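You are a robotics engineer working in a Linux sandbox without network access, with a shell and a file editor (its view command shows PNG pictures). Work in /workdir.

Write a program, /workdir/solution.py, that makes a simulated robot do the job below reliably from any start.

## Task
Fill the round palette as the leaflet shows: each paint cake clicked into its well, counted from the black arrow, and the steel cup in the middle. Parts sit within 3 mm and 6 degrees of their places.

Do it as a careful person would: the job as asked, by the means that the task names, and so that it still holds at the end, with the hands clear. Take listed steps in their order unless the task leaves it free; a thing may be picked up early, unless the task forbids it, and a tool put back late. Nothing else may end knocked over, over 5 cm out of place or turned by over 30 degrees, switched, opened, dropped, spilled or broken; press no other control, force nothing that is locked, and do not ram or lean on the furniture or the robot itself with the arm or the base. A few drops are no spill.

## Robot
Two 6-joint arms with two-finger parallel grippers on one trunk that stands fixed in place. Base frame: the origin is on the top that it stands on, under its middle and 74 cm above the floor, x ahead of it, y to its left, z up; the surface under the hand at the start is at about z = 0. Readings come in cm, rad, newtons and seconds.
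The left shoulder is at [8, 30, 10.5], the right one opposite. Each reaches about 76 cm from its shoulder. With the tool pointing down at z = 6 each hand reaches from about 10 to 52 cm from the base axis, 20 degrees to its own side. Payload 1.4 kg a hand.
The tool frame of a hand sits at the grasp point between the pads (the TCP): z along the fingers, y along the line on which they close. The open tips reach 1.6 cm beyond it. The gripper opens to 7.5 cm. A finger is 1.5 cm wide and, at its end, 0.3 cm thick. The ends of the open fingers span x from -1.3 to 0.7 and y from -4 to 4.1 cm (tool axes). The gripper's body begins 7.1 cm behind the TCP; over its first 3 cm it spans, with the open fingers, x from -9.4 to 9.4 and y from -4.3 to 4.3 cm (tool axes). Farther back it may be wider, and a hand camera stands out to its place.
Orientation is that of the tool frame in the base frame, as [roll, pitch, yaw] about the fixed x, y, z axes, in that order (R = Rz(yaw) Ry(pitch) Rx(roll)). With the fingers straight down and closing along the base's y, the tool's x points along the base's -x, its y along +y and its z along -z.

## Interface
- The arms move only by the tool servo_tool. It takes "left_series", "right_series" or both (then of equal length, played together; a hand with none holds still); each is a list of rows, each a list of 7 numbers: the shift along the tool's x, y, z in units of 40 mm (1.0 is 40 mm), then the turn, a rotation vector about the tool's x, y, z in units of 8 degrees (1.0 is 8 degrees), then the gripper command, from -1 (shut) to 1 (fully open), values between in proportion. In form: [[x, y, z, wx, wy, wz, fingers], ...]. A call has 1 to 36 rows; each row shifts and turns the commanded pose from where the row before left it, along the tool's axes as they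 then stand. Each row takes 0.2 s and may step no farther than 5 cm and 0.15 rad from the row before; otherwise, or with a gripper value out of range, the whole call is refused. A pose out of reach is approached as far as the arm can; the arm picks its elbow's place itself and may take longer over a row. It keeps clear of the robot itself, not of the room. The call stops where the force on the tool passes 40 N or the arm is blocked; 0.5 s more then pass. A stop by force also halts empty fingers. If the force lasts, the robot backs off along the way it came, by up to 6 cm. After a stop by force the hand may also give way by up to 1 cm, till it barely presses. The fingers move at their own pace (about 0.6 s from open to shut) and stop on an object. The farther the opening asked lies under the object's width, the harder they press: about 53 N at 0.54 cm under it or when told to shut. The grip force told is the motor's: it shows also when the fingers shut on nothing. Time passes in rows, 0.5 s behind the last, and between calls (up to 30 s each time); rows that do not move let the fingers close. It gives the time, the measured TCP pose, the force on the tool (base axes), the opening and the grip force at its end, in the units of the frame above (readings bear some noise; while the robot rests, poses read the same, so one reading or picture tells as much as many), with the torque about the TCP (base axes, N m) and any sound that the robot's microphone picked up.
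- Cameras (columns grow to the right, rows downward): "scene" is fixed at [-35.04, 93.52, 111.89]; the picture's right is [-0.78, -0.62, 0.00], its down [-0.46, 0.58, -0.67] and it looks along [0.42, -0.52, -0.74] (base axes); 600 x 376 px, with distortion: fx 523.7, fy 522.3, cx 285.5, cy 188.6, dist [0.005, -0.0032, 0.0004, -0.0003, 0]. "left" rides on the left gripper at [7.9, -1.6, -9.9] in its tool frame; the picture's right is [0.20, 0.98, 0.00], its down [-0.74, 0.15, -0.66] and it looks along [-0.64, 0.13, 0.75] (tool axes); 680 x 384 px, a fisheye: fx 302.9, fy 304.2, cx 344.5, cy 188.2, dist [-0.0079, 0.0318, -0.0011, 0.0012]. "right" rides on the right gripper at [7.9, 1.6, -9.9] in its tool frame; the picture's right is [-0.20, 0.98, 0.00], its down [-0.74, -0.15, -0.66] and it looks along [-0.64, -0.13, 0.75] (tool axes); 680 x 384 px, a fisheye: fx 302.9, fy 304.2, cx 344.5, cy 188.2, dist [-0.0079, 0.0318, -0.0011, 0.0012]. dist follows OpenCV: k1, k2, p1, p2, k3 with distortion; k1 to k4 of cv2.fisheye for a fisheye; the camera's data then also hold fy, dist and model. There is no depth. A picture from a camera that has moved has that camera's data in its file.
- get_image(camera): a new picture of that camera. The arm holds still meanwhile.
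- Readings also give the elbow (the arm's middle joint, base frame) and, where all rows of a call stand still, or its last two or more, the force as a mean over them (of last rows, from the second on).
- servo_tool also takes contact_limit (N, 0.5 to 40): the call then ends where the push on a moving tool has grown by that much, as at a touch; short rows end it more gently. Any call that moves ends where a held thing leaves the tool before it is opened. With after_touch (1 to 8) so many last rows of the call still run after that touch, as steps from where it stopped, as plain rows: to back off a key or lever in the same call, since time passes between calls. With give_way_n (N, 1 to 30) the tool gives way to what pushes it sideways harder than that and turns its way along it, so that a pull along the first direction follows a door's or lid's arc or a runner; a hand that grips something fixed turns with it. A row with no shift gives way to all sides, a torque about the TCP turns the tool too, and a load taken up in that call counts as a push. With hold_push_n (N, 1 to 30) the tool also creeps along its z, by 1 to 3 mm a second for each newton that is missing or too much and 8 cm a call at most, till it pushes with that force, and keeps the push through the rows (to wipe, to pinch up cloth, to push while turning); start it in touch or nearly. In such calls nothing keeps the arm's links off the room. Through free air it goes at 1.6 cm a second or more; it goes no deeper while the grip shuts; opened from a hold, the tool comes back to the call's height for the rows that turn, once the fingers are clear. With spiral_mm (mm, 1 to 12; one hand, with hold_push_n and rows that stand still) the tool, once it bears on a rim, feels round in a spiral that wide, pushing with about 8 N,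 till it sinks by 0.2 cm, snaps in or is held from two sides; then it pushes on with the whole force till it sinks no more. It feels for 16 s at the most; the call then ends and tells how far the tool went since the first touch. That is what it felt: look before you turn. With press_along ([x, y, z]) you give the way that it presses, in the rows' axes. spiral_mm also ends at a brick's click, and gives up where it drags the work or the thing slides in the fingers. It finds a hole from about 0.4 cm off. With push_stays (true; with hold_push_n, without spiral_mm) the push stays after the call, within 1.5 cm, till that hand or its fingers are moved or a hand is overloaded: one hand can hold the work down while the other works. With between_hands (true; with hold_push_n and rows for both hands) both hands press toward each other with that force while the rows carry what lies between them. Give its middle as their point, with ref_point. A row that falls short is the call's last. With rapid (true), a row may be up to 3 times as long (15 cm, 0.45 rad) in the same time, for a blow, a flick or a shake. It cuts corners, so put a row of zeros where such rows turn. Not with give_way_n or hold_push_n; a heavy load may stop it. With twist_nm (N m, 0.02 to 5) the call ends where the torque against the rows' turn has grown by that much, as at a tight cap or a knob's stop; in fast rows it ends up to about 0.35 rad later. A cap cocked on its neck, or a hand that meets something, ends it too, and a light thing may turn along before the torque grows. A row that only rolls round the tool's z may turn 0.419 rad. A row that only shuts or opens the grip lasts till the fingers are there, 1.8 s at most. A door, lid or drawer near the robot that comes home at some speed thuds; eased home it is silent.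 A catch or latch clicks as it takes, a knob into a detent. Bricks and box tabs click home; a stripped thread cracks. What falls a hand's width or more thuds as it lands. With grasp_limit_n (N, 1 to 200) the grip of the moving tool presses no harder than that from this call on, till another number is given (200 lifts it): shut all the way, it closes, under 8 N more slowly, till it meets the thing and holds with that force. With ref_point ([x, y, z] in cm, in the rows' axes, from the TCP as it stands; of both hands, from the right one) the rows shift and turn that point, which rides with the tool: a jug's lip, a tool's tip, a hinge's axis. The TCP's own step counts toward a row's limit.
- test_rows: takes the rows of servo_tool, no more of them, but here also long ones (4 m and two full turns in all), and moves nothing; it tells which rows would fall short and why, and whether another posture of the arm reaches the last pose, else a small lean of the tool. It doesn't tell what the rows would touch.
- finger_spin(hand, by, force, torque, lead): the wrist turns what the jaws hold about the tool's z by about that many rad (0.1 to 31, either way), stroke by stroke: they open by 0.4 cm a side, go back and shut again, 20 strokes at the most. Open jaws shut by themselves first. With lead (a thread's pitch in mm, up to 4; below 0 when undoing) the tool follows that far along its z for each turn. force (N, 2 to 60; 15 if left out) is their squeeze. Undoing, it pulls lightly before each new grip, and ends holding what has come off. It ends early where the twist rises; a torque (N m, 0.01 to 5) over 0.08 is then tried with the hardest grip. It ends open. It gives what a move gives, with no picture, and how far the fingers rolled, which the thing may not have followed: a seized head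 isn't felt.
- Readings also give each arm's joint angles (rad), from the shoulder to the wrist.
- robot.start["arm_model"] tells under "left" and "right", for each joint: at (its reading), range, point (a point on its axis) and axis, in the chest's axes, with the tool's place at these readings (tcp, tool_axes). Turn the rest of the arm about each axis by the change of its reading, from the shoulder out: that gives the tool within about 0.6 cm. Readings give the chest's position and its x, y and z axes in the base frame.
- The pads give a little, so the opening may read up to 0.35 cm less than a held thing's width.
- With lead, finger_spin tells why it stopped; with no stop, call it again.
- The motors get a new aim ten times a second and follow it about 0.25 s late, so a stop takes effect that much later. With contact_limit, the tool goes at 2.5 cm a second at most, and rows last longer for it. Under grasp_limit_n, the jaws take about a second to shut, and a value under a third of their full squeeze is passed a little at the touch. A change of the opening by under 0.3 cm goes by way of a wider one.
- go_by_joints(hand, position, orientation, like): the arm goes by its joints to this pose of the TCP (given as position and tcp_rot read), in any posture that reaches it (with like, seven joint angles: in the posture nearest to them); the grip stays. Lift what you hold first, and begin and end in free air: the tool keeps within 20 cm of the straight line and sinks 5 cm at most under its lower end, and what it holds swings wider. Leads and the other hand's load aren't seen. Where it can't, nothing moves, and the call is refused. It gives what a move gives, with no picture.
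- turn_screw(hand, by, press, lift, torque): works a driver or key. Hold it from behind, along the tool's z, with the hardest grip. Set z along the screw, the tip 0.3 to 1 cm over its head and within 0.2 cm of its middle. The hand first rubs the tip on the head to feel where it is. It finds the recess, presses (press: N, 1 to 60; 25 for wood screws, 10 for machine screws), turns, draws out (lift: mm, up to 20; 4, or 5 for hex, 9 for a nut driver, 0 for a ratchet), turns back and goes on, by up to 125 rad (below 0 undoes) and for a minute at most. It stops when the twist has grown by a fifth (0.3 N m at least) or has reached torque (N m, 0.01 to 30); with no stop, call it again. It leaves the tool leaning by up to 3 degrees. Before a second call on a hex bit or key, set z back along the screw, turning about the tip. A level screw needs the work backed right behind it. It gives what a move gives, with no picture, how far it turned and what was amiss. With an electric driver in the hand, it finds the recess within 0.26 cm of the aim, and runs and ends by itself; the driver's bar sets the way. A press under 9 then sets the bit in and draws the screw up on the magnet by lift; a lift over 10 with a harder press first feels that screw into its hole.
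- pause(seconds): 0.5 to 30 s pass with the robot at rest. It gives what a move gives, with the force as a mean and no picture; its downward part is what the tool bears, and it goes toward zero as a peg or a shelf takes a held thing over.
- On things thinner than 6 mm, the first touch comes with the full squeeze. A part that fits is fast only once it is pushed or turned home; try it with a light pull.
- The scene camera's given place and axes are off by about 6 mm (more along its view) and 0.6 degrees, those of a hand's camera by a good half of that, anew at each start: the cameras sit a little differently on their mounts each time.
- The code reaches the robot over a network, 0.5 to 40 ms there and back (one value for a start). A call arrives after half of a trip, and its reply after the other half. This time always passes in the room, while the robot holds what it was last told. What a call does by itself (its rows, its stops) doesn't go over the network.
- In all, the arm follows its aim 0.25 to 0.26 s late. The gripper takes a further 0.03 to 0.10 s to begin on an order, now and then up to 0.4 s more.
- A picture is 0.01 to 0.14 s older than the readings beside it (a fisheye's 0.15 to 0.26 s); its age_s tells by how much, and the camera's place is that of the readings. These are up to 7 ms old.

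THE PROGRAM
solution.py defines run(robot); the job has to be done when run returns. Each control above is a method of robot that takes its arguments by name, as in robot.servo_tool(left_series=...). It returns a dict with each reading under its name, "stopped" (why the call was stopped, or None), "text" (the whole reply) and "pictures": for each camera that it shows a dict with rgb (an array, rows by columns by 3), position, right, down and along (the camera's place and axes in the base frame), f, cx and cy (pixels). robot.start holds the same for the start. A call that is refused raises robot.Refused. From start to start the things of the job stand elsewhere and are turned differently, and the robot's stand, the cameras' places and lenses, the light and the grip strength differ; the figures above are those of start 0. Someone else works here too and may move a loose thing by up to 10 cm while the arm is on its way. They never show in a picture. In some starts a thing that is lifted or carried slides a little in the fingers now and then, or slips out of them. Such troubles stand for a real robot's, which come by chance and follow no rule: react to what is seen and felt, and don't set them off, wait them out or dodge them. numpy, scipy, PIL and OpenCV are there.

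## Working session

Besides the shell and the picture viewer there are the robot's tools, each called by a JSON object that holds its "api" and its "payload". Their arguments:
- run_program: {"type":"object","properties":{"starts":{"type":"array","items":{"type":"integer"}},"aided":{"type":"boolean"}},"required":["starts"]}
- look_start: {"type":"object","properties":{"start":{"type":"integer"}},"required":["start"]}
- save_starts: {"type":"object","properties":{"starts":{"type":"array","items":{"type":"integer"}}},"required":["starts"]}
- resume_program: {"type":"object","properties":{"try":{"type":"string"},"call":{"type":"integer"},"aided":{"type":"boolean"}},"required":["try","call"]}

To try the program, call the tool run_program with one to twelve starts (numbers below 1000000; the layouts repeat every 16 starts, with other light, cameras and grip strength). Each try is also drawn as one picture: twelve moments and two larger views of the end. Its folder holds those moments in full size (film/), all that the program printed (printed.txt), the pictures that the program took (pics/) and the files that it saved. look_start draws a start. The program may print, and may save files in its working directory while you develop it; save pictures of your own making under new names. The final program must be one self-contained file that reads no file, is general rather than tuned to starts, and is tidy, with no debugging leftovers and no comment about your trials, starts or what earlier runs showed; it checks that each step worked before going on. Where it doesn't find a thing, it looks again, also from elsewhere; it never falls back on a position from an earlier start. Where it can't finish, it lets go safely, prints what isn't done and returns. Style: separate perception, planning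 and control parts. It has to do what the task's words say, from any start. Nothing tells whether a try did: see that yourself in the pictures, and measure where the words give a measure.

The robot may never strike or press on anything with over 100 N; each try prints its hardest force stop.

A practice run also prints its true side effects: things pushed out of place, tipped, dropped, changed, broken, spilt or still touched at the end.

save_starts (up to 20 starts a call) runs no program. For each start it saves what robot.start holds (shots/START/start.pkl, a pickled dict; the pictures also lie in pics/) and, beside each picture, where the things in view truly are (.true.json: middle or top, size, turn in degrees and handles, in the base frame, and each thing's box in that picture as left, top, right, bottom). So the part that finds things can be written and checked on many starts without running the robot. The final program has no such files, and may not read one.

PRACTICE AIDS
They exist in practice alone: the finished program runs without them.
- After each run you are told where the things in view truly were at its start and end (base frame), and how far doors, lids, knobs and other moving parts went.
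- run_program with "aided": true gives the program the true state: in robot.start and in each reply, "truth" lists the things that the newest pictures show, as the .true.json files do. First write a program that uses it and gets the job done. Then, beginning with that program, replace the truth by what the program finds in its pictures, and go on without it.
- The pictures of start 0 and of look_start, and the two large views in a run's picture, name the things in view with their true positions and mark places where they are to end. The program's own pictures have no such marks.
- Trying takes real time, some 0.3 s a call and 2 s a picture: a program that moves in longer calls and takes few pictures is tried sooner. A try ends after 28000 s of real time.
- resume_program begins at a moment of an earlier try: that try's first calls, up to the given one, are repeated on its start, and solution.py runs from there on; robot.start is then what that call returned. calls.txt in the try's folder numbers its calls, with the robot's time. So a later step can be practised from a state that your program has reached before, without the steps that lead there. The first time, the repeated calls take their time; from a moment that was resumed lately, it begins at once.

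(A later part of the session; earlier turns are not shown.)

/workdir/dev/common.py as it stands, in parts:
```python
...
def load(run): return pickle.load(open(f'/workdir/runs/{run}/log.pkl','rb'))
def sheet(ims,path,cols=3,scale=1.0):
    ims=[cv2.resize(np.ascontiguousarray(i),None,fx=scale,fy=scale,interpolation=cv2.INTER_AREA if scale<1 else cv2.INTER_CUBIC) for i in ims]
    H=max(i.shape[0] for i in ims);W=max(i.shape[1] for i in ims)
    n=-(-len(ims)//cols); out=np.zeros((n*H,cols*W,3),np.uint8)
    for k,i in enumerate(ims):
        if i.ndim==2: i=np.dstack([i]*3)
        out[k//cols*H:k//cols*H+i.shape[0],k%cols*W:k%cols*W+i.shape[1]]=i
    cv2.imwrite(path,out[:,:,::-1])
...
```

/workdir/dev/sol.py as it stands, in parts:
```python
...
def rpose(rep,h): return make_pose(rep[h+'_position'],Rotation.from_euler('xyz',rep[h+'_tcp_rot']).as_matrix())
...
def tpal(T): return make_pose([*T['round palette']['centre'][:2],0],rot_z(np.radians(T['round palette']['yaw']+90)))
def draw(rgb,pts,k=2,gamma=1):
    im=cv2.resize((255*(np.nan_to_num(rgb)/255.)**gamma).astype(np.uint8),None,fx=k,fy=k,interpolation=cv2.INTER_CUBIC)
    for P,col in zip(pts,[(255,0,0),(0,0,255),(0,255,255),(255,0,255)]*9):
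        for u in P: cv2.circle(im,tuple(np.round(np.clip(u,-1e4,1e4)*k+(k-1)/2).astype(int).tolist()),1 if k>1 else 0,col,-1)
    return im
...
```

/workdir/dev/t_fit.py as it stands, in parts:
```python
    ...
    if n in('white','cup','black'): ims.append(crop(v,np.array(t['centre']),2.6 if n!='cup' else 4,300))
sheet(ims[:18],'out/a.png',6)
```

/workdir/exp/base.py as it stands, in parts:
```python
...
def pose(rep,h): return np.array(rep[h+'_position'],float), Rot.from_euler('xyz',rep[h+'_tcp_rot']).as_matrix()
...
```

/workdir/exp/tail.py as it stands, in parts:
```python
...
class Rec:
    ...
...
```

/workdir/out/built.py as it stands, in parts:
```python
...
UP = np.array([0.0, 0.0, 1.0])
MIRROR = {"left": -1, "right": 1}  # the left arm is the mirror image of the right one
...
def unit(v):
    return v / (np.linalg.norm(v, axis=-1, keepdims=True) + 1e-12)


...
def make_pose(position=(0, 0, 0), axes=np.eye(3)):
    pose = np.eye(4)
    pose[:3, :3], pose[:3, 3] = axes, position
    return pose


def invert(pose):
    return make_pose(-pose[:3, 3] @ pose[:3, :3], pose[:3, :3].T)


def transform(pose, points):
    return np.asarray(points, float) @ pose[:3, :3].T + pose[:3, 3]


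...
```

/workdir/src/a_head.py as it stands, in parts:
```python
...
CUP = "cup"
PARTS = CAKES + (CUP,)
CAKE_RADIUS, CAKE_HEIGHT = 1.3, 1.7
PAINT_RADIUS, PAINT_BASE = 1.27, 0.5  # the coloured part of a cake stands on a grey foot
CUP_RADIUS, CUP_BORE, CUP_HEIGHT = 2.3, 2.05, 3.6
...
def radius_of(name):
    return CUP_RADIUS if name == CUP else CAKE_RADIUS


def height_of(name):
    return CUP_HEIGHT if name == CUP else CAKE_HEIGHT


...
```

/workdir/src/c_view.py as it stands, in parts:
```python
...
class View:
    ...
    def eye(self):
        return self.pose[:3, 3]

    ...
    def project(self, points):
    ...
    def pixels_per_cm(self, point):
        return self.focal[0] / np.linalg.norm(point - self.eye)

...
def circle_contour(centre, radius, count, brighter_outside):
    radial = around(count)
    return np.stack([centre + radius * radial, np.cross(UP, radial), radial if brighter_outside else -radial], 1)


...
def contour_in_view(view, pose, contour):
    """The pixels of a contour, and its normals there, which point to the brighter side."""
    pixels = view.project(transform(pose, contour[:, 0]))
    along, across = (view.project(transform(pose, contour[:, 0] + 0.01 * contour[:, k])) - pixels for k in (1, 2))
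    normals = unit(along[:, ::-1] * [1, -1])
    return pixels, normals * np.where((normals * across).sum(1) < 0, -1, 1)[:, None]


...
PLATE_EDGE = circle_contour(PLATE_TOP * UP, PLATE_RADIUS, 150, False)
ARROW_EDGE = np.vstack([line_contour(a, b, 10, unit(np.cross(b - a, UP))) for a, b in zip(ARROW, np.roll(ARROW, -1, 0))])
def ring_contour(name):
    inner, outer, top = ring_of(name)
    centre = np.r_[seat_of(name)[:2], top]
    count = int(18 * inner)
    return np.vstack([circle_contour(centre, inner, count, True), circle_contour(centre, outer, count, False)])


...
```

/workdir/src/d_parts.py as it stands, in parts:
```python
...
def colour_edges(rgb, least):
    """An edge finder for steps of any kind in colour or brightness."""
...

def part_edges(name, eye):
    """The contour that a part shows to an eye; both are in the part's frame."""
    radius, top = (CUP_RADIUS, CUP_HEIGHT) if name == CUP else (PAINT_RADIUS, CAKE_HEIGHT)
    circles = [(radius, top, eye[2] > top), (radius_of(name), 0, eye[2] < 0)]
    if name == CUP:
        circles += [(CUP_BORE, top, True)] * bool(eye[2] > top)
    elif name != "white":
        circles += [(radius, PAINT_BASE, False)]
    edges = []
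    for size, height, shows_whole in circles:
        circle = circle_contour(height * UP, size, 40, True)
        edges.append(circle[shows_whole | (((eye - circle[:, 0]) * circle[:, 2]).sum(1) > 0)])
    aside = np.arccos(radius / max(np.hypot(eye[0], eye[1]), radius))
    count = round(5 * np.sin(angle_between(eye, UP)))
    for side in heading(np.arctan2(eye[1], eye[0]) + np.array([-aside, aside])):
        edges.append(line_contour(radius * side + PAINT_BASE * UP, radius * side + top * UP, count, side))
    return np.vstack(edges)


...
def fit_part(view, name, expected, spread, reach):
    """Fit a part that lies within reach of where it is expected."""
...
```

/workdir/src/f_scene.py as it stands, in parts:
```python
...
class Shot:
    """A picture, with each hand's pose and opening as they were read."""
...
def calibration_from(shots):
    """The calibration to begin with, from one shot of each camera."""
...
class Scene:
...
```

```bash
                elif name in self.scene.seated:
                    self.press(name)
                elif self.scene.place(name) is not None:
                    self.pick(name)
                elif self.surveys < last_survey:
                    self.survey()
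            except Setback as setback:
                print(f"{name}: {setback}")
        self.free_hands()

    def free_hands(self):
        for _ in range(3):
            with contextlib.suppress(Setback):
                self.recover()
                if self.load:
                    self.set_down()

    def run(self):
        for name in PARTS:
            self.fit(name)
        with contextlib.suppress(Setback):
            self.park_all_but(None)
        missing = [name for name in PARTS if not self.is_done(name)]
        print(f"Not done: {', '.join(missing)}." if missing else "The palette is filled.")


def run(robot):
    Job(robot).run()
E
python - <<'E'
s=open('/workdir/src/a_head.py').read()
s=s.replace("import functools\nimport itertools\nfrom dataclasses import dataclass, field","import contextlib\nimport functools\nimport itertools\nimport re\nfrom dataclasses import dataclass")
open('/workdir/src/a_head.py','w').write(s)
s=open('/workdir/src/c_view.py').read()
s=s.replace("def fit_palette(view, image, centre, yaw, filled, spread):","def fit_palette(view, image, centre, yaw, filled):")
s=s.replace("    expected = make_pose(centre, rot_z(yaw))\n","    expected, spread = make_pose(centre, rot_z(yaw)), [2, 2, 0.7, 0.05, 0.05, 0.1]\n")
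s=s.replace("    return fit, clearness\n","    return fit, clearness > 0.7\n")
a=s.index('def find_palette')
s=s[:a]+'''def find_palette(view, corner, far_corner, yaw, filled):
    """The best fit of the palette within a stretch of the table, and whether its arrow showed."""
    image = np.log(view.rgb[..., 0] + 30)
    best = Fit(np.eye(4)), False
    for centre in plate_candidates(view, corner, far_corner):
        best = max(best, fit_palette(view, image, centre, yaw, filled), key=lambda found: found[0].matched)
        if best[0].support > 0.7:
            break
    return best


'''
open('/workdir/src/c_view.py','w').write(s)
s=open('/workdir/src/d_parts.py').read()
s+='''def shows_part(view, name, fit):
    """Whether a fit lies on edges and, for a cake, on the right paint."""
    if fit.seen < 15 or fit.support < 0.4:
        return False
    if name == CUP:
        return True
    toward_eye = unit(transform(invert(fit.pose), view.eye) * [1, 1, 0])
    points = np.vstack([0.8 * around(8) + CAKE_HEIGHT * UP, PAINT_RADIUS * toward_eye + np.linspace(0.8, 1.4, 5)[:, None] * UP])
    colours = view.colours(transform(fit.pose, points))
    return (paint_of(colours[np.isfinite(colours[:, 0])]) == name).sum() >= 3


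'''
open('/workdir/src/d_parts.py','w').write(s)
E
cat > exp/tail.py <<'E'


# ---- development logging (not part of the final program)
import pickle, traceback
class Rec:
    def __init__(s, robot):
        s.r=robot; s.log=[('start',{},robot.start)]; s.start=robot.start; s.Refused=robot.Refused; s.last=robot.start; s.T={}
        s.out=open('out.txt','w'); s.see(robot.start); s.ev=[]
    def P(s,*a): print(len(s.log)-1,*a,file=s.out,flush=True)
    def see(s,o):
        for x in o.get('truth',[]):
            n=x['name'].replace(' paint cake','').replace('steel water ','')
            if n in s.T and n!=getattr(s,'held',None) and np.linalg.norm(np.subtract(x['centre'],s.T[n]['centre']))>.45: s.P('   MOVED',n,s.T[n]['centre'],x['centre'],s.T[n].get('yaw'),x.get('yaw'),'tilt',x.get('tilt'))
            s.T[n]=x
    def __getattr__(s,n):
        f=getattr(s.r,n)
        def g(**k):
            out=f(**k); s.log.append((n,k,out)); s.see(out)
            if 'left_position' in out:
                s.last=out; h='left' if 'left_series' in k else 'right'
                extra=[l for l in out['text'].split('\n') if not l.startswith(('left','right','chest','t:'))]
                if extra or 'hold_push_n' in k or np.linalg.norm(out[h+'_ft_force'])>14: s.P('   call',h,'t',out['t'],k.get('hold_push_n',''),'F',out[h+'_ft_force'],'w',out[h+'_grip_width'],extra)
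            elif n=='test_rows' and 'every row is in reach' not in out['text']: s.P('   test',out['text'][:200])
            return out
        return g
def run(robot):
    np.set_printoptions(precision=2,suppress=True,linewidth=220)
    r=Rec(robot); r.held=None; G=globals(); P=r.P
    def tpal(): T=r.T; return make_pose([*T['round palette']['centre'][:2],0],rot_z(np.radians(T['round palette']['yaw']+90)))
    def tr(n): return ('true',r.T[n]['centre'],'tilt',r.T[n]['tilt']) if n in r.T else ()
    def hook(o,n,after=None,before=None):
        f=o[n] if isinstance(o,dict) else getattr(o,n)
        def g(*a,**k):
            if before: before(*a)
            out=f(*a,**k)
            if after: after(out,*a)
            return out
        o.__setitem__(n,g) if isinstance(o,dict) else setattr(o,n,g)
    def step(n):
        def b(j,*a):
            nm=a[0] if a and isinstance(a[0],str) else j.load and j.load.name; r.held=j.load and j.load.name
            P('==',n,nm,'t',r.last['t'],*((j.scene.place(nm),*tr(nm)) if n=='pick' else ()))
        hook(Job,n,before=b)
    for n in ('pick','insert','press','set_down','survey','check_all'):
        if hasattr(Job,n): step(n)
    hook(Job,'go_above',lambda s,j,n,st,*a: P('  stand',*((s.side,'lean %.2f turn %.2f cost %.2f'%(lean_of(s.grip),wrap(yaw_of(s.pose)+np.pi-bearing(s.side,s.pose[:3,3])),s.cost),s.hover[:3,3]-s.pose[:3,3],'err',difference(j.arms.tool(s.side),s.hover)[:3]) if s else (None,len(st)))))
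    def shows(ok,v,n,f):
        P('  fit',n,f.pose[:3,3],f.pose[:3,2],f.seen,'%.2f'%f.support,ok,*tr(n)); r.ev.append(('fit',len(r.log)-1,n,v.pose,f.pose,f.support,ok))
    hook(G,'shows_part',shows)
    def pal(o,v,*a):
        d=difference(o[0].pose,job.scene.palette); r.ev.append(('pal',len(r.log)-1,None,v.pose,o[0].pose,o[0].support,o[1]))
        if o[0].seen: P('  pal',d[:3],np.degrees(d[3:]),o[0].seen,'%.2f'%o[0].support,o[1])
    hook(G,'find_palette',pal)
    def seat(s,j,h,n):
        if s is not None and j.load:
            e=(invert(s)@j.arms.tool(h)@j.load.pose)
            P('  rel',e[:3,3],*(('true',transform(invert(tpal()),r.T[n]['centre'])-seat_of(n)-height_of(n)/2*UP,r.T[n]['tilt']) if n in r.T else ()))
    hook(Job,'look_at_seat',seat)
    def stock(o,s,*a):
        P('  leaflet',s.leaflet,'pal',s.palette[:2,3],'%.1f'%np.degrees(yaw_of(s.palette)),'spots',len(s.bare_spots),'cal',np.degrees(s.calibration.state[:12]))
        if r.T:
            L=r.T['colour wheel leaflet']; P('  true   ',(make_pose([*L['centre'][:2],0],rot_z(np.radians(L['yaw']+90)))@make_pose([-9.65,0,0]))[:2,3],np.radians(L['yaw']+90).round(2),tpal()[:2,3],np.degrees(yaw_of(tpal())).round(1))
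        P('  parts',*[f"{n}:{None if s.place(n) is None else (s.place(n)-(r.T[n]['centre'] if n in r.T else 0))[:2].round(1)}" for n in PARTS if n not in s.seated])
    hook(Scene,'take_stock',stock)
    hook(Setback,'__init__',before=lambda e,*a: P('!! SETBACK',*a))
    try:
        job=Job(r); job.run(); P('end t',r.last['t'],'clicked',len(job.clicked),'seated',len(job.scene.seated))
    except Exception: P(traceback.format_exc()); raise
    finally:
        for n,k,o in r.log:
            for p in o.get('pictures',{}).values(): p['rgb']=cv2.imencode('.png',np.asarray(p['rgb']))[1]
        pickle.dump((r.log,r.ev),open('log2.pkl','wb'))
E
cat > build.sh <<'E'
#!/bin/bash
cd /workdir; if [ "$1" = final ]; then cat src/*.py > solution.py; else cat src/*.py exp/tail.py > solution.py; fi; python -c "import ast;ast.parse(open('solution.py').read())"; python -m pyflakes solution.py 2>/dev/null | head; wc -l solution.py
E
chmod +x build.sh; ./build.sh; df -h /workdir | tail -1; du -sh runs
```

```text
1621 solution.py
/dev/vda        252G  2.4G   79G   3% /
528M	runs
```

{"api": "run_program", "payload": {"starts": [13,0,6], "aided": true}}

```text
start 13: the program ran to its end; ended at 957 s after 778 calls; force stops 0; side effects: none; picture: runs/009_start13/film.png
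truly, at the start (base frame, cm): round palette middle [31.5, -11.0, 1.0], turned -90.0 degrees; steel water cup middle [36.0, -48.3, 1.8], turned 20.0 degrees; yellow paint cake middle [15.9, -34.6, 0.9], turned -173.0 degrees; orange paint cake middle [17.0, 24.4, 0.9], turned 177.0 degrees; red paint cake middle [27.6, -49.7, 0.9], turned -7.0 degrees; pink paint cake middle [30.8, 9.2, 1.5], turned -172.0 degrees; purple paint cake middle [44.9, 4.3, 0.9], turned -135.0 degrees; blue paint cake middle [45.1, -27.3, 0.9], turned 32.0 degrees; teal paint cake middle [24.7, 5.6, 1.5], turned 116.0 degrees; green paint cake middle [9.7, -14.4, 0.9], turned -93.0 degrees; brown paint cake middle [17.4, -14.4, 0.9], turned -131.0 degrees; black paint cake middle [45.0, -12.0, 0.9], turned -177.0 degrees; white paint cake middle [10.9, -4.0, 0.9], turned -173.0 degrees; second cake board middle [31.5, -33.0, 0.5], turned -90.0 degrees; first cake board middle [31.5, 11.0, 0.5], turned -90.0 degrees; colour wheel leaflet middle [58.4, -6.1, 13.3], turned -90.0 degrees
truly, at the end (base frame, cm): round palette middle [31.5, -11.0, 1.0], turned -90.0 degrees; steel water cup middle [31.4, -11.1, 3.0], turned 87.0 degrees; yellow paint cake middle [38.4, -14.9, 2.1], turned -89.0 degrees; orange paint cake middle [35.5, -17.9, 2.1], turned 122.0 degrees; red paint cake middle [31.5, -19.0, 2.1], turned 55.0 degrees; pink paint cake middle [27.5, -17.9, 2.1], turned 158.0 degrees; purple paint cake middle [24.6, -15.0, 2.1], turned -167.0 degrees; blue paint cake middle [23.5, -11.0, 2.1], turned 88.0 degrees; teal paint cake middle [24.5, -7.0, 2.1], turned 105.0 degrees; brown paint cake middle [31.4, -3.0, 2.1], turned -96.0 degrees; black paint cake middle [17.3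, 0.5, 0.9], turned 180.0 degrees; white paint cake middle [15.2, 8.1, 0.9], turned -177.0 degrees; second cake board middle [31.5, -33.0, 0.5], turned -90.0 degrees; first cake board middle [31.5, 11.0, 0.5], turned -90.0 degrees
yellow: it did not enter its well
purple: it did not enter its well
blue: it did not enter its well
teal: it did not enter its well
brown: it did not enter its well
black: it does not lie in its well
black: it is not where it was seen
white: it did not enter its well
white: it did not enter its well
white: it did not enter its well
white: it did not enter its well
white: it did not enter its well
white: it did not enter its well
white: it did not enter its well
white: it did not enter its well
white: it did not enter its well
Not done: black, white.

start 0: the program ran to its end; ended at 851 s after 763 calls; force stops 0; side effects: none; picture: runs/009_start0/film.png
truly, at the start (base frame, cm): round palette middle [28.4, 24.4, 1.0], turned -95.0 degrees; steel water cup middle [34.6, -13.5, 1.8], turned -100.0 degrees; yellow paint cake middle [52.5, -6.6, 0.9], turned 93.0 degrees; orange paint cake middle [11.8, 46.9, 0.9], turned -144.0 degrees; red paint cake middle [34.8, 6.7, 1.5], turned 151.0 degrees; pink paint cake middle [38.5, 40.9, 1.5], turned -145.0 degrees; purple paint cake middle [43.5, 26.7, 0.9], turned 114.0 degrees; blue paint cake middle [22.5, 4.8, 1.5], turned -11.0 degrees; teal paint cake middle [13.6, 30.2, 0.9], turned 113.0 degrees; green paint cake middle [12.3, 2.1, 0.9], turned 110.0 degrees; brown paint cake middle [21.8, 58.2, 0.9], turned 144.0 degrees; black paint cake middle [43.8, 33.9, 0.9], turned 19.0 degrees; white paint cake middle [43.8, 61.3, 0.9], turned 179.0 degrees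; colour wheel leaflet middle [58.5, 24.7, 13.3], turned -90.0 degrees; first cake board middle [31.5, 46.0, 0.5], turned -90.0 degrees; second cake board middle [31.5, 2.0, 0.5], turned -90.0 degrees
truly, at the end (base frame, cm): round palette middle [28.4, 24.4, 1.0], turned -95.0 degrees; steel water cup middle [10.4, -11.5, 1.8], turned -127.0 degrees; yellow paint cake middle [16.5, -5.6, 0.9], turned 65.0 degrees; orange paint cake middle [31.8, 17.2, 2.1], turned 119.0 degrees; red paint cake middle [27.7, 16.4, 2.1], turned 158.0 degrees; pink paint cake middle [23.8, 17.9, 2.1], turned 163.0 degrees; purple paint cake middle [21.1, 21.0, 2.1], turned 99.0 degrees; blue paint cake middle [20.4, 25.1, 2.1], turned 50.0 degrees; teal paint cake middle [21.9, 29.0, 2.1], turned 82.0 degrees; green paint cake middle [25.0, 31.7, 2.1], turned -168.0 degrees; brown paint cake middle [29.1, 32.4, 2.1], turned 90.0 degrees; black paint cake middle [33.0, 31.0, 2.1], turned 15.0 degrees; white paint cake middle [14.0, 8.7, 0.9], turned 71.0 degrees; first cake board middle [31.5, 46.0, 0.5], turned -90.0 degrees
truly, parts that move: light switch rocker turns from -7 (shut) to 7 (open) degrees: 7 at the start, 7 to 7 on the way, 7 at the end
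yellow: it is not under the hand
cup: it did not enter its well
cup: it did not enter its well
cup: it did not enter its well
cup: it did not enter its well
cup: it did not enter its well
cup: it did not enter its well
cup: it did not enter its well
cup: it did not enter its well
cup: it did not enter its well
cup: it did not enter its well
cup: it did not enter its well
cup: it did not enter its well
cup: it did not enter its well
cup: it did not enter its well
cup: it did not enter its well
Not done: yellow, white, cup.

start 6: the program ran to its end; ended at 792 s after 691 calls; force stops 0; side effects: none; picture: runs/009_start6/film.png
truly, at the start (base frame, cm): round palette middle [31.5, -11.0, 1.0], turned -90.0 degrees; steel water cup middle [37.1, -32.9, 2.4], turned -32.0 degrees; yellow paint cake middle [15.9, -4.9, 0.9], turned 90.0 degrees; orange paint cake middle [45.3, 6.2, 0.9], turned 47.0 degrees; red paint cake middle [14.0, -38.2, 0.9], turned -35.0 degrees; pink paint cake middle [55.9, 16.5, 0.9], turned 125.0 degrees; purple paint cake middle [25.6, 13.2, 1.5], turned 61.0 degrees; blue paint cake middle [36.4, -47.7, 0.9], turned 151.0 degrees; teal paint cake middle [48.0, 14.2, 0.9], turned 25.0 degrees; green paint cake middle [45.7, -9.4, 0.9], turned 142.0 degrees; brown paint cake middle [29.4, 8.3, 1.5], turned 38.0 degrees; black paint cake middle [44.3, -39.7, 0.9], turned -102.0 degrees; white paint cake middle [12.4, 7.4, 0.9], turned 74.0 degrees; second cake board middle [31.5, -33.0, 0.5], turned -90.0 degrees; first cake board middle [31.5, 11.0, 0.5], turned -90.0 degrees; colour wheel leaflet middle [59.3, -15.4, 13.3], turned -90.0 degrees
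truly, at the end (base frame, cm): round palette middle [31.5, -11.0, 1.0], turned -90.0 degrees; steel water cup middle [12.4, -10.3, 1.8], turned 47.0 degrees; yellow paint cake middle [38.4, -15.0, 2.1], turned 45.0 degrees; orange paint cake middle [35.5, -17.9, 2.1], turned 31.0 degrees; red paint cake middle [31.5, -19.0, 2.1], turned -21.0 degrees; pink paint cake middle [27.5, -17.9, 2.1], turned 78.0 degrees; purple paint cake middle [24.6, -15.0, 2.1], turned 32.0 degrees; blue paint cake middle [23.5, -11.0, 2.1], turned -130.0 degrees; teal paint cake middle [24.6, -7.0, 2.1], turned -6.0 degrees; green paint cake middle [27.5, -4.1, 2.1], turned 175.0 degrees; brown paint cake middle [31.5, -3.0, 2.1], turned 27.0 degrees; black paint cake middle [35.5, -4.1, 2.1], turned -56.0 degrees; white paint cake middle [16.5, -0.2, 0.9], turned 63.0 degrees; second cake board middle [31.5, -33.0, 0.5], turned -90.0 degrees; first cake board middle [31.5, 11.0, 0.5], turned -90.0 degrees
orange: it is not under the hand
pink: it did not enter its well
pink: it did not enter its well
pink: it did not enter its well
purple: it did not enter its well
purple: it did not enter its well
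black: it did not enter its well
Not done: white, cup.
```

```bash
cd /workdir; head -75 runs/009_start13/out.txt | cut -c1-190
```

```text
0 == survey None t 0.0
19   pal [ 32.06 -10.04   1.2 ] [ 0.77 -1.29 -0.33] 794 0.41 False
19   pal [ 0.09 -0.25  0.19] [ 0.86  0.1  -0.51] 246 0.83 True
19   pal [-1.61  0.29 -0.44] [-0.04  2.46 -1.25] 507 0.57 False
19   pal [-0.35 -0.54 -0.07] [-0.09  0.61 -0.18] 738 0.74 True
19   pal [ 2.79 12.07  0.08] [ 0.43  0.23 10.88] 82 0.11 False
19   pal [-0.09 -0.24  0.08] [0.14 0.06 0.18] 428 0.71 True
19   pal [-0.14  0.17  0.17] [ 0.06 -0.33 -0.69] 154 0.55 False
19   pal [-0.06 -0.11 -0.05] [-0.3   0.29  0.01] 418 0.65 False
19   pal [-0.37  0.6   0.23] [ 0.11 -0.05  0.01] 110 0.65 False
19   pal [ 0.    0.03 -0.09] [ 0.1  -0.1   0.11] 422 0.77 True
19   pal [-0.05  0.07 -0.03] [0.08 0.15 0.13] 694 0.72 True
19   pal [-0.26 -0.21  0.37] [ 0.16 -0.33  0.46] 794 0.37 True
21   pal [ 0.13 -0.01  0.12] [-0.36  0.3  -0.44] 635 0.64 True
23   pal [-0.11 -0.07  0.07] [-0.17  0.46 -0.28] 584 0.64 False
26   pal [0.01 0.07 0.03] [ 0.08  0.04 -0.11] 722 0.83 True
28   pal [-0.01  0.09  0.02] [0.01 0.2  0.23] 707 0.78 False
28   leaflet [49.6 -6.6  0. ] pal [ 31.76 -11.22] -0.6 spots 944 cal [ 1.18  0.02 -0.32 -1.61  1.75  2.25 -0.02  0.07 -0.35 -0.26  0.82 -0.39]
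28   true    [48.75 -6.1 ] 0.0 [ 31.5 -11. ] 0.0
28   parts yellow:[-0.1  0. ] orange:[0.5 0.1] red:[-0.1  0.1] pink:[ 0.8 -0. ] purple:[-0.1 -0.2] blue:[-0.4 -0.4] teal:[ 0.5 -0.1] green:[ 0.2 -0. ] brown:[ 0.1 -0.1] black:[-0.3 -0.6] whi
28 == pick yellow t 32.3 [ 15.82 -34.58   0.3 ] true [15.9, -34.6, 0.9] tilt 0
30   stand right lean 0.00 turn -0.59 cost 0.34 [0.  0.  6.5] err [ 0.14 -0.05 -0.13]
31   fit yellow [ 15.93 -34.87   0.04] [-0.  0.  1.] 80 0.71 True true [15.9, -34.6, 0.9] tilt 0
33   fit yellow [ 16.01 -34.98  -0.02] [-0.    0.01  1.  ] 82 0.79 True true [15.9, -34.6, 0.9] tilt 0
36    MOVED yellow [15.7, -34.7, 0.9] [15.8, -34.4, 7.5] -173.0 -173.0 tilt 0
36 == insert yellow t 55.6
38   stand right lean -0.01 turn 0.00 cost 0.05 [0.  0.  6.5] err [ 0.06  0.12 -0.29]
39   fit yellow [ 0.04 -0.06  2.45] [ 0.01 -0.   -1.  ] 54 0.70 True true [38.5, -15.1, 8.4] tilt 1
39   pal [-0.11  0.1  -0.05] [ 0.12 -0.13  0.24] 438 0.89 True
39   rel [ 0.19 -0.04  6.23] true [ 0.04 -0.08  6.35] 1
41   fit yellow [ 0.04 -0.07  2.46] [ 0.01 -0.01 -1.  ] 53 0.85 True true [38.2, -15.1, 3.5] tilt 1
41   pal [-0.01  0.08 -0.  ] [ 0.15 -0.21  0.04] 439 0.81 True
41   rel [-0.08 -0.06  1.35] true [-0.26 -0.08  1.45] 1
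47    call right t 69.2 12 F [1.2, 0.5, 11.2] w 2.47 []
48   fit yellow [ 0.05 -0.08  2.47] [ 0.01 -0.01 -1.  ] 53 0.60 True true [38.1, -15.0, 2.6] tilt 1
48   pal [ 0.04  0.01 -0.09] [ 0.13 -0.14 -0.1 ] 426 0.80 True
48   rel [-0.19 -0.01  0.43] true [-0.36  0.02  0.55] 1
48 !! SETBACK it did not enter its well
49 == insert yellow t 71.6
51   stand right lean -0.01 turn -0.00 cost 0.05 [0.  0.  6.5] err [-0.1  -0.14 -0.12]
52   fit yellow [ 0.02 -0.07  2.47] [ 0.01 -0.01 -1.  ] 53 0.75 True true [38.2, -15.1, 8.5] tilt 1
52   pal [ 0.02 -0.07  0.08] [ 0.24 -0.1  -0.16] 448 0.89 True
52   rel [-0.09 -0.03  6.3 ] true [-0.26 -0.08  6.45] 1
54   fit yellow [ 0.02 -0.07  2.49] [ 0.01 -0.01 -1.  ] 53 0.81 True true [38.1, -15.1, 3.6] tilt 1
54   pal [0.03 0.02 0.02] [ 0.21 -0.08 -0.08] 439 0.81 True
54   rel [-0.12 -0.06  1.36] true [-0.36 -0.08  1.55] 1
58    call right t 80.8 12 F [5.7, 2.0, 16.3] w 2.47 ['heard: snap']
61   pal [-0.03 -0.02  0.01] [ 0.14 -0.13  0.04] 413 0.87 True
61   fit yellow [ 38.74 -15.31   1.06] [-0.01 -0.    1.  ] 80 0.75 True true [38.4, -15.0, 2.1] tilt 0
61 == pick orange t 85.0 [17.49 24.46  0.3 ] true [17.0, 24.4, 0.9] tilt 0
63   stand right lean 0.45 turn 0.00 cost 0.52 [-0.52 -2.45  6.5 ] err [-0.25  0.13  0.45]
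64   fit orange [17.48 24.51  0.15] [-0. -0.  1.] 86 0.88 True true [17.0, 24.4, 0.9] tilt 0
66   fit orange [17.41 24.6   0.36] [-0. -0.  1.] 86 0.65 True true [17.0, 24.4, 0.9] tilt 0
72    MOVED orange [17.0, 24.4, 0.9] [17.2, 24.6, 1.3] 177.0 178.0 tilt 0
73    MOVED orange [17.2, 24.6, 1.3] [16.6, 21.7, 6.9] 178.0 178.0 tilt 0
73 == insert orange t 101.0
75   stand right lean 0.45 turn 0.00 cost 0.18 [0.  0.  6.5] err [ 0.11  0.12 -0.01]
76   fit orange [ 0.94 -0.05  2.49] [-0.45 -0.   -0.89] 61 0.67 True true [35.5, -17.9, 8.9] tilt 1
76   pal [-0.11 -0.02 -0.  ] [0.16 0.11 0.04] 409 0.74 True
76   rel [0.21 0.1  6.83] true [-0.02  0.06  6.85] 1
78   fit orange [ 0.93 -0.07  2.5 ] [-0.45 -0.   -0.89] 61 0.85 True true [35.1, -18.2, 3.5] tilt 1
78   pal [-0.02 -0.02  0.03] [ 0.04  0.36 -0.04] 501 0.57 True
78   rel [-0.23 -0.26  1.4 ] true [-0.42 -0.24  1.45] 1
84    call right t 115.8 12 F [-4.2, -2.2, 17.4] w 2.45 ['heard: snap']
87   pal [-0.14  0.06 -0.03] [-0.02  0.11  0.07] 396 0.69 True
87   fit orange [ 35.67 -18.15   1.1 ] [-0. -0.  1.] 82 0.80 True true [35.5, -17.9, 2.1] tilt 0
87 == pick red t 120.4 [ 27.5 -49.6   0.3] true [27.6, -49.7, 0.9] tilt 0
89   stand right lean 0.15 turn 0.00 cost 0.00 [0.  0.  6.5] err [-0.12  0.04  0.19]
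90   fit red [ 27.66 -50.12  -0.14] [-0.  0.  1.] 84 0.80 True true [27.6, -49.7, 0.9] tilt 0
92   fit red [ 27.63 -50.26  -0.15] [-0.    0.01  1.  ] 82 0.68 True true [27.6, -49.7, 0.9] tilt 0
95    MOVED red [27.6, -49.8, 0.9] [27.4, -49.2, 7.7] -7.0 -7.0 tilt 0
95 == insert red t 131.5
97   stand right lean 0.14 turn 0.00 cost 0.00 [0.  0.  6.5] err [0.29 0.06 0.21]
98   fit red [ 0.19 -0.07  2.42] [-0.14 -0.   -0.99] 52 0.67 True true [31.5, -19.0, 9.0] tilt 0
98   pal [ 0.1  -0.06 -0.02] [ 0.05  0.09 -0.17] 606 0.83 True
```

```bash
cd /workdir; cat >> dev/sol.py <<'E'
class Run:
    """a dev log: pictures by call number, with truth and the fits that the program made"""
    def __init__(s,name):
        s.log,s.ev=pickle.load(open(f'/workdir/runs/{name}/log2.pkl','rb')); s.T=[]; s.rep=[]; T={}; s.name=name
        for n,k,o in s.log:
            if 'left_position' in o: last=o
            for x in o.get('truth',[]): T[x['name'].replace(' paint cake','').replace('steel water ','')]=x
            s.T.append(dict(T)); s.rep.append(last)
        s.cal=calibration_from({c:s.shot(0,c) for c in ('scene','left','right')})
    def shot(s,i,c=None):
        P=s.log[i][2]['pictures']; c=c or list(P)[0]; p=dict(P[c]); p['rgb']=cv2.imdecode(p['rgb'],1)
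        return Shot(c,p,{h:rpose(s.rep[i],h) for h in MIRROR},{h:s.rep[i][h+'_grip_width'] for h in MIRROR})
    def view(s,i,pose=None):
        sh=s.shot(i); v=Scene(s.cal).view(sh); v.raw=sh.picture['rgb']; v.cam=sh.camera
        if pose is not None: v.pose=pose
        if sh.camera!='scene': v.tool=v.pose@invert(s.cal.mounts[sh.camera])
        return v
def overlay(v,n,pose,h=70,k=2,raw=False):
    P=v.project(transform(pose,part_edges(n,transform(invert(pose),v.eye))[:,0])); c=np.int32(P.mean(0))
    im=np.pad(v.raw if raw else np.clip(np.nan_to_num(v.rgb),0,255),((h,h),(h,h),(0,0)))
    return draw(im[c[1]:c[1]+2*h,c[0]:c[0]+2*h],[P-c+h],k)
E
cat > dev/t_geo2.py <<'E'
from sol import *
C=[]
for name in sys.argv[1:]:
    R=Run(name); pal={}
    for k,i,n,vp,fp,sup,ok in R.ev:
        if k=='pal' and i>30 and sup>.6 and R.log[i][0]=='get_image' and 'scene' not in R.log[i][2]['pictures']: pal[i]=invert(fp)@vp
    for k,i,n,vp,fp,sup,ok in R.ev:
        if k=='fit' and i in pal and R.T[i][n]['tilt']<=2:
            T=R.T[i]; v=R.view(i,tpal(T)@pal[i]); held=np.linalg.norm(fp[:3,3])<6
            v.rgb=v.rgb.astype(np.float16); v.raw=None; C.append((name,i,n,v,T[n],held))
pickle.dump(C,open('out/close.pkl','wb')); print(len(C))
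E
python dev/t_geo2.py 009_start13 009_start0 009_start6 | tail -1
cat > dev/t_geo3.py <<'E'
from sol import *
A={}
for name,i,n,v,t,held in pickle.load(open('out/close.pkl','rb')):
    v.rgb=v.rgb.astype(np.float32); z=np.mean([t['centre'][2],np.mean(t['foot_top_z'])])-height_of(n)/2 if held else 1.2
    tp=make_pose([*t['centre'][:2],z]); eye=transform(invert(tp),v.eye); d=unit(eye*[1,1,0])
    G={'top':(PAINT_RADIUS,1.7),'base':(PAINT_RADIUS,PAINT_BASE),'foot':(1.3,0)} if n!='cup' else {'top':(2.3,3.6),'bore':(2.05,3.6),'foot':(2.3,0)}
    for g,(r,h) in G.items():
        c=circle_contour(h*UP,r,60,True); px,nr=contour_in_view(v,tp,c); off,w,_=colour_edges(v.rgb,6)(px,nr,3); cos=c[:,2]@d
        for part,m in (('near',cos>.7),('side',(cos<.1)&(cos>-.4)),('far',cos<-.7)):
            m=m&(w>.4)
            if m.sum()>3 and (part=='near' or h>1.6): A.setdefault(('cup' if n=='cup' else 'white' if n=='white' else 'cake',bool(held),g,part),{}).setdefault(name,[]).append(np.median(off[m])/v.pixels_per_cm(tp[:3,3]))
    v.rgb=None
for k in sorted(A): print(k,' | '.join('%d %.3f±%.3f'%(len(x),np.mean(x),np.std(x)) for x in A[k].values()))
E
python dev/t_geo3.py | tail -40
```

```text
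278
('cake', False, 'base', 'near') 15 -0.056±0.070 | 13 -0.017±0.069 | 18 -0.051±0.060
('cake', False, 'foot', 'near') 14 0.014±0.080 | 13 0.013±0.084 | 18 -0.025±0.082
('cake', False, 'top', 'far') 15 0.040±0.047 | 13 0.032±0.033 | 18 0.048±0.049
('cake', False, 'top', 'near') 15 -0.029±0.046 | 13 -0.014±0.058 | 18 -0.036±0.053
('cake', False, 'top', 'side') 15 0.011±0.017 | 13 0.020±0.026 | 18 0.010±0.016
('cake', True, 'base', 'near') 40 -0.078±0.059 | 35 -0.062±0.052 | 49 -0.085±0.046
('cake', True, 'foot', 'near') 37 -0.075±0.077 | 34 -0.103±0.027 | 43 -0.088±0.061
('cake', True, 'top', 'far') 46 0.043±0.037 | 39 0.049±0.037 | 49 0.035±0.029
('cake', True, 'top', 'near') 30 -0.102±0.035 | 36 -0.079±0.052 | 37 -0.099±0.036
('cup', False, 'bore', 'far') 1 0.084±0.000
('cup', False, 'bore', 'near') 1 -0.159±0.000
('cup', False, 'bore', 'side') 1 -0.055±0.000
('cup', False, 'foot', 'near') 1 0.038±0.000
('cup', False, 'top', 'far') 1 0.060±0.000
('cup', False, 'top', 'near') 1 -0.147±0.000
('cup', False, 'top', 'side') 1 -0.000±0.000
('cup', True, 'bore', 'far') 1 0.076±0.000 | 16 0.102±0.021 | 17 0.072±0.035
('cup', True, 'bore', 'near') 1 -0.100±0.000 | 17 -0.016±0.027 | 10 -0.108±0.047
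('cup', True, 'foot', 'near') 1 -0.057±0.000 | 17 0.033±0.032 | 13 -0.134±0.018
('cup', True, 'top', 'far') 1 0.000±0.000 | 17 0.051±0.039 | 17 0.081±0.028
('cup', True, 'top', 'near') 1 -0.031±0.000 | 16 -0.075±0.016 | 14 -0.115±0.034
('white', True, 'base', 'near') 18 0.099±0.032 | 15 0.000±0.070 | 17 0.079±0.054
('white', True, 'foot', 'near') 15 -0.086±0.073 | 5 -0.131±0.005 | 7 -0.135±0.010
('white', True, 'top', 'far') 27 0.074±0.040 | 17 0.091±0.025 | 17 0.092±0.029
('white', True, 'top', 'near') 18 -0.090±0.042 | 14 -0.115±0.016 | 17 -0.093±0.023
```

```bash
cd /workdir; python - <<'E'
s=open('src/d_parts.py').read()
a=s.index('def part_edges'); b=s.index('    aside = np.arccos')
s=s[:a]+'''def part_edges(name, eye):
    """The contour that a part shows to an eye; both are in the part's frame."""
    def arc(size, height, near):
        circle = circle_contour(height * UP, size, 40, True)
        return circle[(((eye - circle[:, 0]) * circle[:, 2]).sum(1) > 0) == near]

    radius, top = (CUP_RADIUS, CUP_HEIGHT) if name == CUP else (PAINT_RADIUS, CAKE_HEIGHT)
    edges = [arc(radius, top + (0 if name == CUP else BEVEL), True), arc(radius_of(name) - FOOT_IN, 0, True)]
    if eye[2] > top:
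        edges += [arc(radius, top, False)] + [arc(CUP_BORE, top, near) for near in (True, False) if name == CUP]
    if eye[2] < 0:
        edges += [arc(radius_of(name), 0, False)]
    if name not in (CUP, "white"):
        edges += [arc(radius, PAINT_BASE, True)]
'''+s[b:]
s=s.replace('def part_edges','BEVEL=0.0\nFOOT_IN=0.0\ndef part_edges')
open('src/d_parts.py','w').write(s)
E
cat > dev/t_fit2.py <<'E'
from sol import *
C=pickle.load(open('out/close.pkl','rb'))
for S.PAINT_RADIUS,S.BEVEL,S.PAINT_BASE,S.FOOT_IN in ((1.27,0,.5,0),(1.28,.08,.56,.04),(1.275,.05,.55,.03)):
  R={}
  for name,i,n,v,t,held in C:
    h=v.rgb; v.rgb=h.astype(np.float32); z=np.mean([t['centre'][2],np.mean(t['foot_top_z'])])-height_of(n)/2 if held else 1.2
    tp=make_pose([*t['centre'][:2],z]); d=unit((tp[:3,3]-v.eye)*[1,1,0])
    f=fit_part(v,n,tp,[.5,.5,.5,.01,.01,.01],.3); v.rgb=h
    R.setdefault((n if n in('cup','white') else 'cake',bool(held)),{}).setdefault(name+v.cam,[]).append([*((f.pose[:3,3]-tp[:3,3])@np.c_[d,np.cross(UP,d),UP])])
  print(S.PAINT_RADIUS,S.BEVEL,S.PAINT_BASE)
  for k in sorted(R): print(' ',k,*['%d %s±%.2f'%(len(r),np.mean(r,0),np.std(r,0)[0]) for r in R[k].values()])
E
python dev/t_fit2.py | tail -40
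```

```text
1.27 0 0.5
  ('cake', False) 9 [ 0.05 -0.03 -0.01]±0.09 6 [0.05 0.01 0.01]±0.02 13 [-0.01 -0.01  0.08]±0.05 10 [ 0.04 -0.01  0.04]±0.07 8 [0.02 0.01 0.02]±0.04
  ('cake', True) 21 [ 0.26 -0.02 -0.13]±0.14 26 [ 0.26  0.01 -0.09]±0.10 14 [ 0.36 -0.    0.02]±0.06 25 [ 0.14 -0.01 -0.07]±0.09 24 [ 0.26 -0.01 -0.17]±0.06 25 [ 0.27 -0.01 -0.11]±0.09
  ('cup', False) 1 [ 0.21 -0.03 -0.11]±0.00
  ('cup', True) 1 [0.25 0.35 0.28]±0.00 17 [0.02 0.32 0.06]±0.09 17 [ 0.19  0.01 -0.04]±0.04
  ('white', True) 27 [ 0.32 -0.05 -0.13]±0.13 17 [ 0.38  0.06 -0.13]±0.04 17 [ 0.36  0.03 -0.19]±0.03
1.28 0.08 0.56
  ('cake', False) 9 [ 0.02 -0.02  0.01]±0.11 6 [0.02 0.01 0.04]±0.03 13 [-0.03 -0.01  0.08]±0.07 10 [ 0.03 -0.02  0.04]±0.08 8 [-0.    0.01  0.03]±0.05
  ('cake', True) 21 [ 0.18 -0.02 -0.09]±0.06 26 [ 0.14  0.01 -0.03]±0.07 14 [ 0.22 -0.03  0.01]±0.09 25 [ 0.06 -0.01 -0.01]±0.05 24 [ 0.17 -0.01 -0.11]±0.06 25 [ 0.17 -0.02 -0.07]±0.09
  ('cup', False) 1 [ 0.26 -0.02 -0.16]±0.00
  ('cup', True) 1 [0.2  0.32 0.33]±0.00 17 [-0.09  0.31  0.14]±0.12 17 [0.14 0.02 0.  ]±0.04
  ('white', True) 27 [ 0.22 -0.05 -0.07]±0.13 17 [ 0.3   0.07 -0.1 ]±0.04 17 [ 0.29  0.05 -0.14]±0.03
1.275 0.05 0.55
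  ('cake', False) 9 [ 0.02 -0.03  0.01]±0.09 6 [0.02 0.01 0.04]±0.03 13 [-0.03 -0.01  0.09]±0.06 10 [ 0.03 -0.02  0.04]±0.08 8 [0.   0.01 0.04]±0.04
  ('cake', True) 21 [ 0.19 -0.02 -0.09]±0.07 26 [ 0.15  0.01 -0.03]±0.08 14 [ 0.24 -0.02  0.02]±0.08 25 [ 0.07 -0.01 -0.01]±0.07 24 [ 0.18 -0.01 -0.11]±0.06 25 [ 0.18 -0.01 -0.07]±0.10
  ('cup', False) 1 [ 0.26 -0.03 -0.16]±0.00
  ('cup', True) 1 [0.22 0.34 0.3 ]±0.00 17 [-0.08  0.32  0.12]±0.11 17 [ 0.15  0.01 -0.01]±0.04
  ('white', True) 27 [ 0.25 -0.05 -0.09]±0.09 17 [ 0.32  0.07 -0.1 ]±0.04 17 [ 0.3   0.04 -0.14]±0.03
```

```bash
cd /workdir; grep -A16 -m1 "== pick cup" runs/009_start0/out.txt | cut -c1-150; grep -A14 -m1 "== pick white" runs/009_start6/out.txt | cut -c1-150;  grep "==\|stand\|SETB\|test" runs/009_start0/out.txt | head -24 | cut -c1-150
```

```text
534 == pick cup t 611.4 [ 33.52 -13.94   0.3 ] true [34.6, -13.5, 1.8] tilt 0
536   stand left lean 0.30 turn 0.00 cost 0.24 [-1.33  2.12  6.5 ] err [0.01 0.04 0.26]
537   fit cup [ 34.25 -14.31   0.29] [-0.    0.01  1.  ] 104 0.79 True true [34.6, -13.5, 1.8] tilt 0
539   fit cup [ 34.25 -14.27   0.64] [-0.    0.02  1.  ] 103 0.78 True true [34.6, -13.5, 1.8] tilt 0
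542    MOVED cup [34.6, -13.4, 1.8] [32.8, -11.2, 8.0] -100.0 -101.0 tilt 0
542 == insert cup t 622.1
544   stand left lean 0.28 turn 0.00 cost 0.03 [0.  0.  6.5] err [-0.15  0.09  0.14]
545   fit cup [0.77 0.04 3.38] [-0.27  0.   -0.96] 70 0.70 True true [28.1, 24.5, 9.6] tilt 1
545   pal [-0.04  0.03 -0.02] [-0.03  0.09  0.19] 221 0.86 False
545   rel [-0.09  0.07  6.7 ] true [-0.31  0.07  6.6 ] 1
547   fit cup [0.76 0.05 3.4 ] [-0.27  0.01 -0.96] 71 0.75 True true [28.0, 24.5, 4.4] tilt 1
547   pal [-0.07 -0.04 -0.04] [-0.13 -0.59  0.74] 177 0.50 False
549   pal [-0.16  0.12  0.21] [-0.46 -0.94 58.81] 312 0.63 True
551   pal [ 0.15  0.   -0.  ] [-0.07  0.03  1.41] 215 0.62 False
551 == insert cup t 632.0
553   stand left lean 0.28 turn 0.00 cost 0.03 [0.  0.  6.5] err [-0.15  0.07 -0.05]
554   fit cup [0.75 0.05 3.39] [-0.27  0.01 -0.96] 71 0.69 True true [27.9, 24.6, 9.5] tilt 1
457 == pick white t 614.0 [11.93  7.55  0.3 ] true [12.4, 7.4, 0.9] tilt 0
460   stand right lean 0.15 turn 0.00 cost 0.04 [0.  0.  6.5] err [ 0.13  0.01 -0.04]
461   fit white [12.09  7.63  0.35] [-0. -0.  1.] 63 0.87 True true [12.4, 7.4, 0.9] tilt 0
463   fit white [12.09  7.64  0.39] [-0.   -0.01  1.  ] 65 0.71 True true [12.4, 7.4, 0.9] tilt 0
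466    MOVED white [12.5, 7.4, 0.9] [12.4, 7.6, 6.9] 74.0 74.0 tilt 0
466 == insert white t 634.2
468   stand right lean 0.14 turn 0.20 cost 0.03 [0.  0.  6.5] err [-0.1  -0.23  0.1 ]
469   fit white [ 0.21 -0.06  2.49] [-0.14 -0.01 -0.99] 40 0.57 True true [38.3, -7.2, 8.6] tilt 1
469   pal [ 0.03 -0.09  0.01] [0.64 0.16 0.54] 170 0.83 True
470   pal [-0.01 -0.06  0.04] [-0.05 -0.34 -0.06] 277 0.77 True
472   pal [ 0.04 -0.12  0.07] [ 0.01 -0.    0.23] 264 0.75 False
472 == insert white t 638.9
474   stand right lean 0.14 turn 0.20 cost 0.08 [0.  0.  6.5] err [ 0.3  -0.28  0.15]
475   fit white [ 0.18 -0.07  2.53] [-0.15 -0.01 -0.99] 39 0.79 True true [38.6, -7.2, 8.7] tilt 1
475   pal [ 0.05 -0.15 -0.01] [0.55 0.17 0.21] 166 0.86 True
0 == survey None t 0.0
28 == pick yellow t 31.7 [51.24 -7.59  0.3 ] true [52.5, -6.6, 0.9] tilt 0
30   stand right lean 0.60 turn 0.00 cost 0.81 [0.  0.  6.5] err [-0.3   0.23 -0.09]
33 !! SETBACK it is not under the hand
34 == pick yellow t 51.0 [51.94 -7.66 -0.54] true [59.1, -2.4, 0.9] tilt 0
36   stand right lean 0.60 turn 0.00 cost 0.81 [0.  0.  6.5] err [-0.13 -0.04  0.33]
37 == pick yellow t 52.4 [58.69 -3.72 -0.53] true [59.1, -2.4, 0.9] tilt 0
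39   stand right lean 0.75 turn 0.81 cost 2.20 [-2.25 -1.09  6.5 ] err [ 0.11 -0.01  0.06]
49 == insert yellow t 66.7
51   stand right lean 0.76 turn 0.00 cost 1.08 [0.  0.  6.5] err [-0.17 -0.22  0.14]
58 == insert yellow t 80.0
60   stand right lean 0.75 turn -0.00 cost 0.72 [0.  0.  6.5] err [-0.07 -0.27 -0.05]
67 == insert yellow t 90.2
69   stand right lean 0.75 turn -0.00 cost 0.72 [0.  0.  6.5] err [-0.04 -0.31  0.03]
76 == insert yellow t 100.3
78   stand right lean 0.75 turn -0.00 cost 0.72 [0.  0.  6.5] err [-0.12 -0.21  0.03]
85 == insert yellow t 110.5
87   stand right lean 0.75 turn -0.00 cost 0.72 [0.  0.  6.5] err [-0.16 -0.32 -0.05]
94 == insert yellow t 120.6
96   stand right lean 0.75 turn -0.00 cost 0.72 [0.  0.  6.5] err [ 0.02 -0.15  0.17]
103 == insert yellow t 130.8
105   stand right lean 0.75 turn -0.00 cost 0.72 [0.  0.  6.5] err [-0.07 -0.42 -0.07]
112 == insert yellow t 140.8
114   stand right lean 0.75 turn -0.00 cost 0.72 [0.  0.  6.5] err [-0.13 -0.32 -0.05]
```

```bash
cd /workdir; cat > dev/show.py <<'E'
from sol import *
ims=[]; Rs={}
for a in sys.argv[1:]:
    name,I=a.split(':'); R=Rs.get(name) or Run(name); Rs={name:R}
    for i in map(int,I.split(',')):
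        while not R.log[i][2].get('pictures'): i+=1
        v=R.view(i); P=[]
        for k,j,n,vp,fp,sup,ok in R.ev:
            if j==i:
                v.pose=vp
                c=part_edges(n,transform(invert(fp),v.eye)) if k=='fit' else np.vstack([PLATE_EDGE,ARROW_EDGE]+[ring_contour(n) for n in PARTS])[::2]
                P.append(v.project(transform(fp,c[:,0])))
        ims.append(cv2.putText(draw(v.raw,P,1),f'{name}:{i}',(5,15),0,.5,(255,255,0)))
sheet(ims,'out/a.png',min(len(ims),2 if len(ims)<5 else 3))
E
python dev/show.py 009_start0:547,549,52,32 009_start6:469 009_start13:41; grep -B12 -A3 "does not lie" runs/009_start13/out.txt | cut -c1-150; grep -A12 -m1 "^554 " runs/009_start0/out.txt | cut -c1-150
```

```text
414   stand right lean 0.15 turn -0.00 cost 0.00 [0.  0.  6.5] err [-0.22 -0.13  0.15]
415   pal [-0.07  0.1   0.  ] [ 0.22 -0.03  0.26] 209 0.87 True
416   pal [-0.08 -0.08  0.12] [ -0.66  -0.47 146.94] 252 0.53 True
418   pal [0.16 0.02 0.04] [-0.07  0.02  2.79] 315 0.65 False
418 == press black t 542.5
420   stand right lean 0.15 turn 0.00 cost 0.00 [0.  0.  6.5] err [-0.1  -0.08  0.07]
421   pal [-0.04  0.11  0.05] [-0.17  0.05  0.7 ] 290 0.62 False
423   pal [0.04 0.07 0.07] [ 0.17  0.2  -0.17] 236 0.56 False
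429    call right t 554.6 12 F [1.8, 1.6, 14.6] w 0.0 []
430    call right t 557.1 24 F [-0.3, -1.2, 24.1] w 0.0 []
433   pal [ 0.02 -0.01  0.05] [-0.05 -0.04  0.28] 318 0.63 False
433   fit black [ 24.85 -15.25   1.17] [-0.  0.  1.] 80 0.71 False true [35.5, -4.1, 2.1] tilt 0
433 !! SETBACK it does not lie in its well
433 == pick black t 561.1 [35.92 -4.26  1.03] true [35.5, -4.1, 2.1] tilt 0
436   stand left lean 0.30 turn 0.00 cost 0.15 [0.  0.  6.5] err [-0.56  0.01 -0.05]
437 !! SETBACK it is not where it was seen
554   fit cup [0.75 0.05 3.39] [-0.27  0.01 -0.96] 71 0.69 True true [27.9, 24.6, 9.5] tilt 1
554   pal [ 0.16 -0.09 -0.04] [0.04 0.16 1.14] 262 0.62 False
554   rel [-0.07  0.4   6.5 ] true [-0.52  0.16  6.5 ] 1
556   fit cup [0.75 0.06 3.41] [-0.27  0.   -0.96] 71 0.73 True true [28.3, 24.3, 4.4] tilt 1
556   pal [ 0.08 -0.08  0.01] [0.   0.07 0.21] 239 0.54 False
556   rel [-0.09 -0.12  1.38] true [-0.09 -0.11  1.4 ] 1
559    call left t 640.7 4 F [2.7, -1.7, 2.5] w 4.47 []
560   fit cup [0.78 0.06 3.39] [-0.27  0.   -0.96] 71 0.59 True true [28.3, 24.4, 3.1] tilt 0
560   pal [ 0.06  0.02 -0.05] [0.06 0.04 0.29] 211 0.52 False
562   pal [-0.11  0.07  0.18] [ 0.06 -0.91 -1.09] 312 0.63 True
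564   pal [ 0.07 -0.05  0.02] [0.04 0.08 0.31] 214 0.68 False
564 !! SETBACK it did not enter its well
564 == insert cup t 644.8
```

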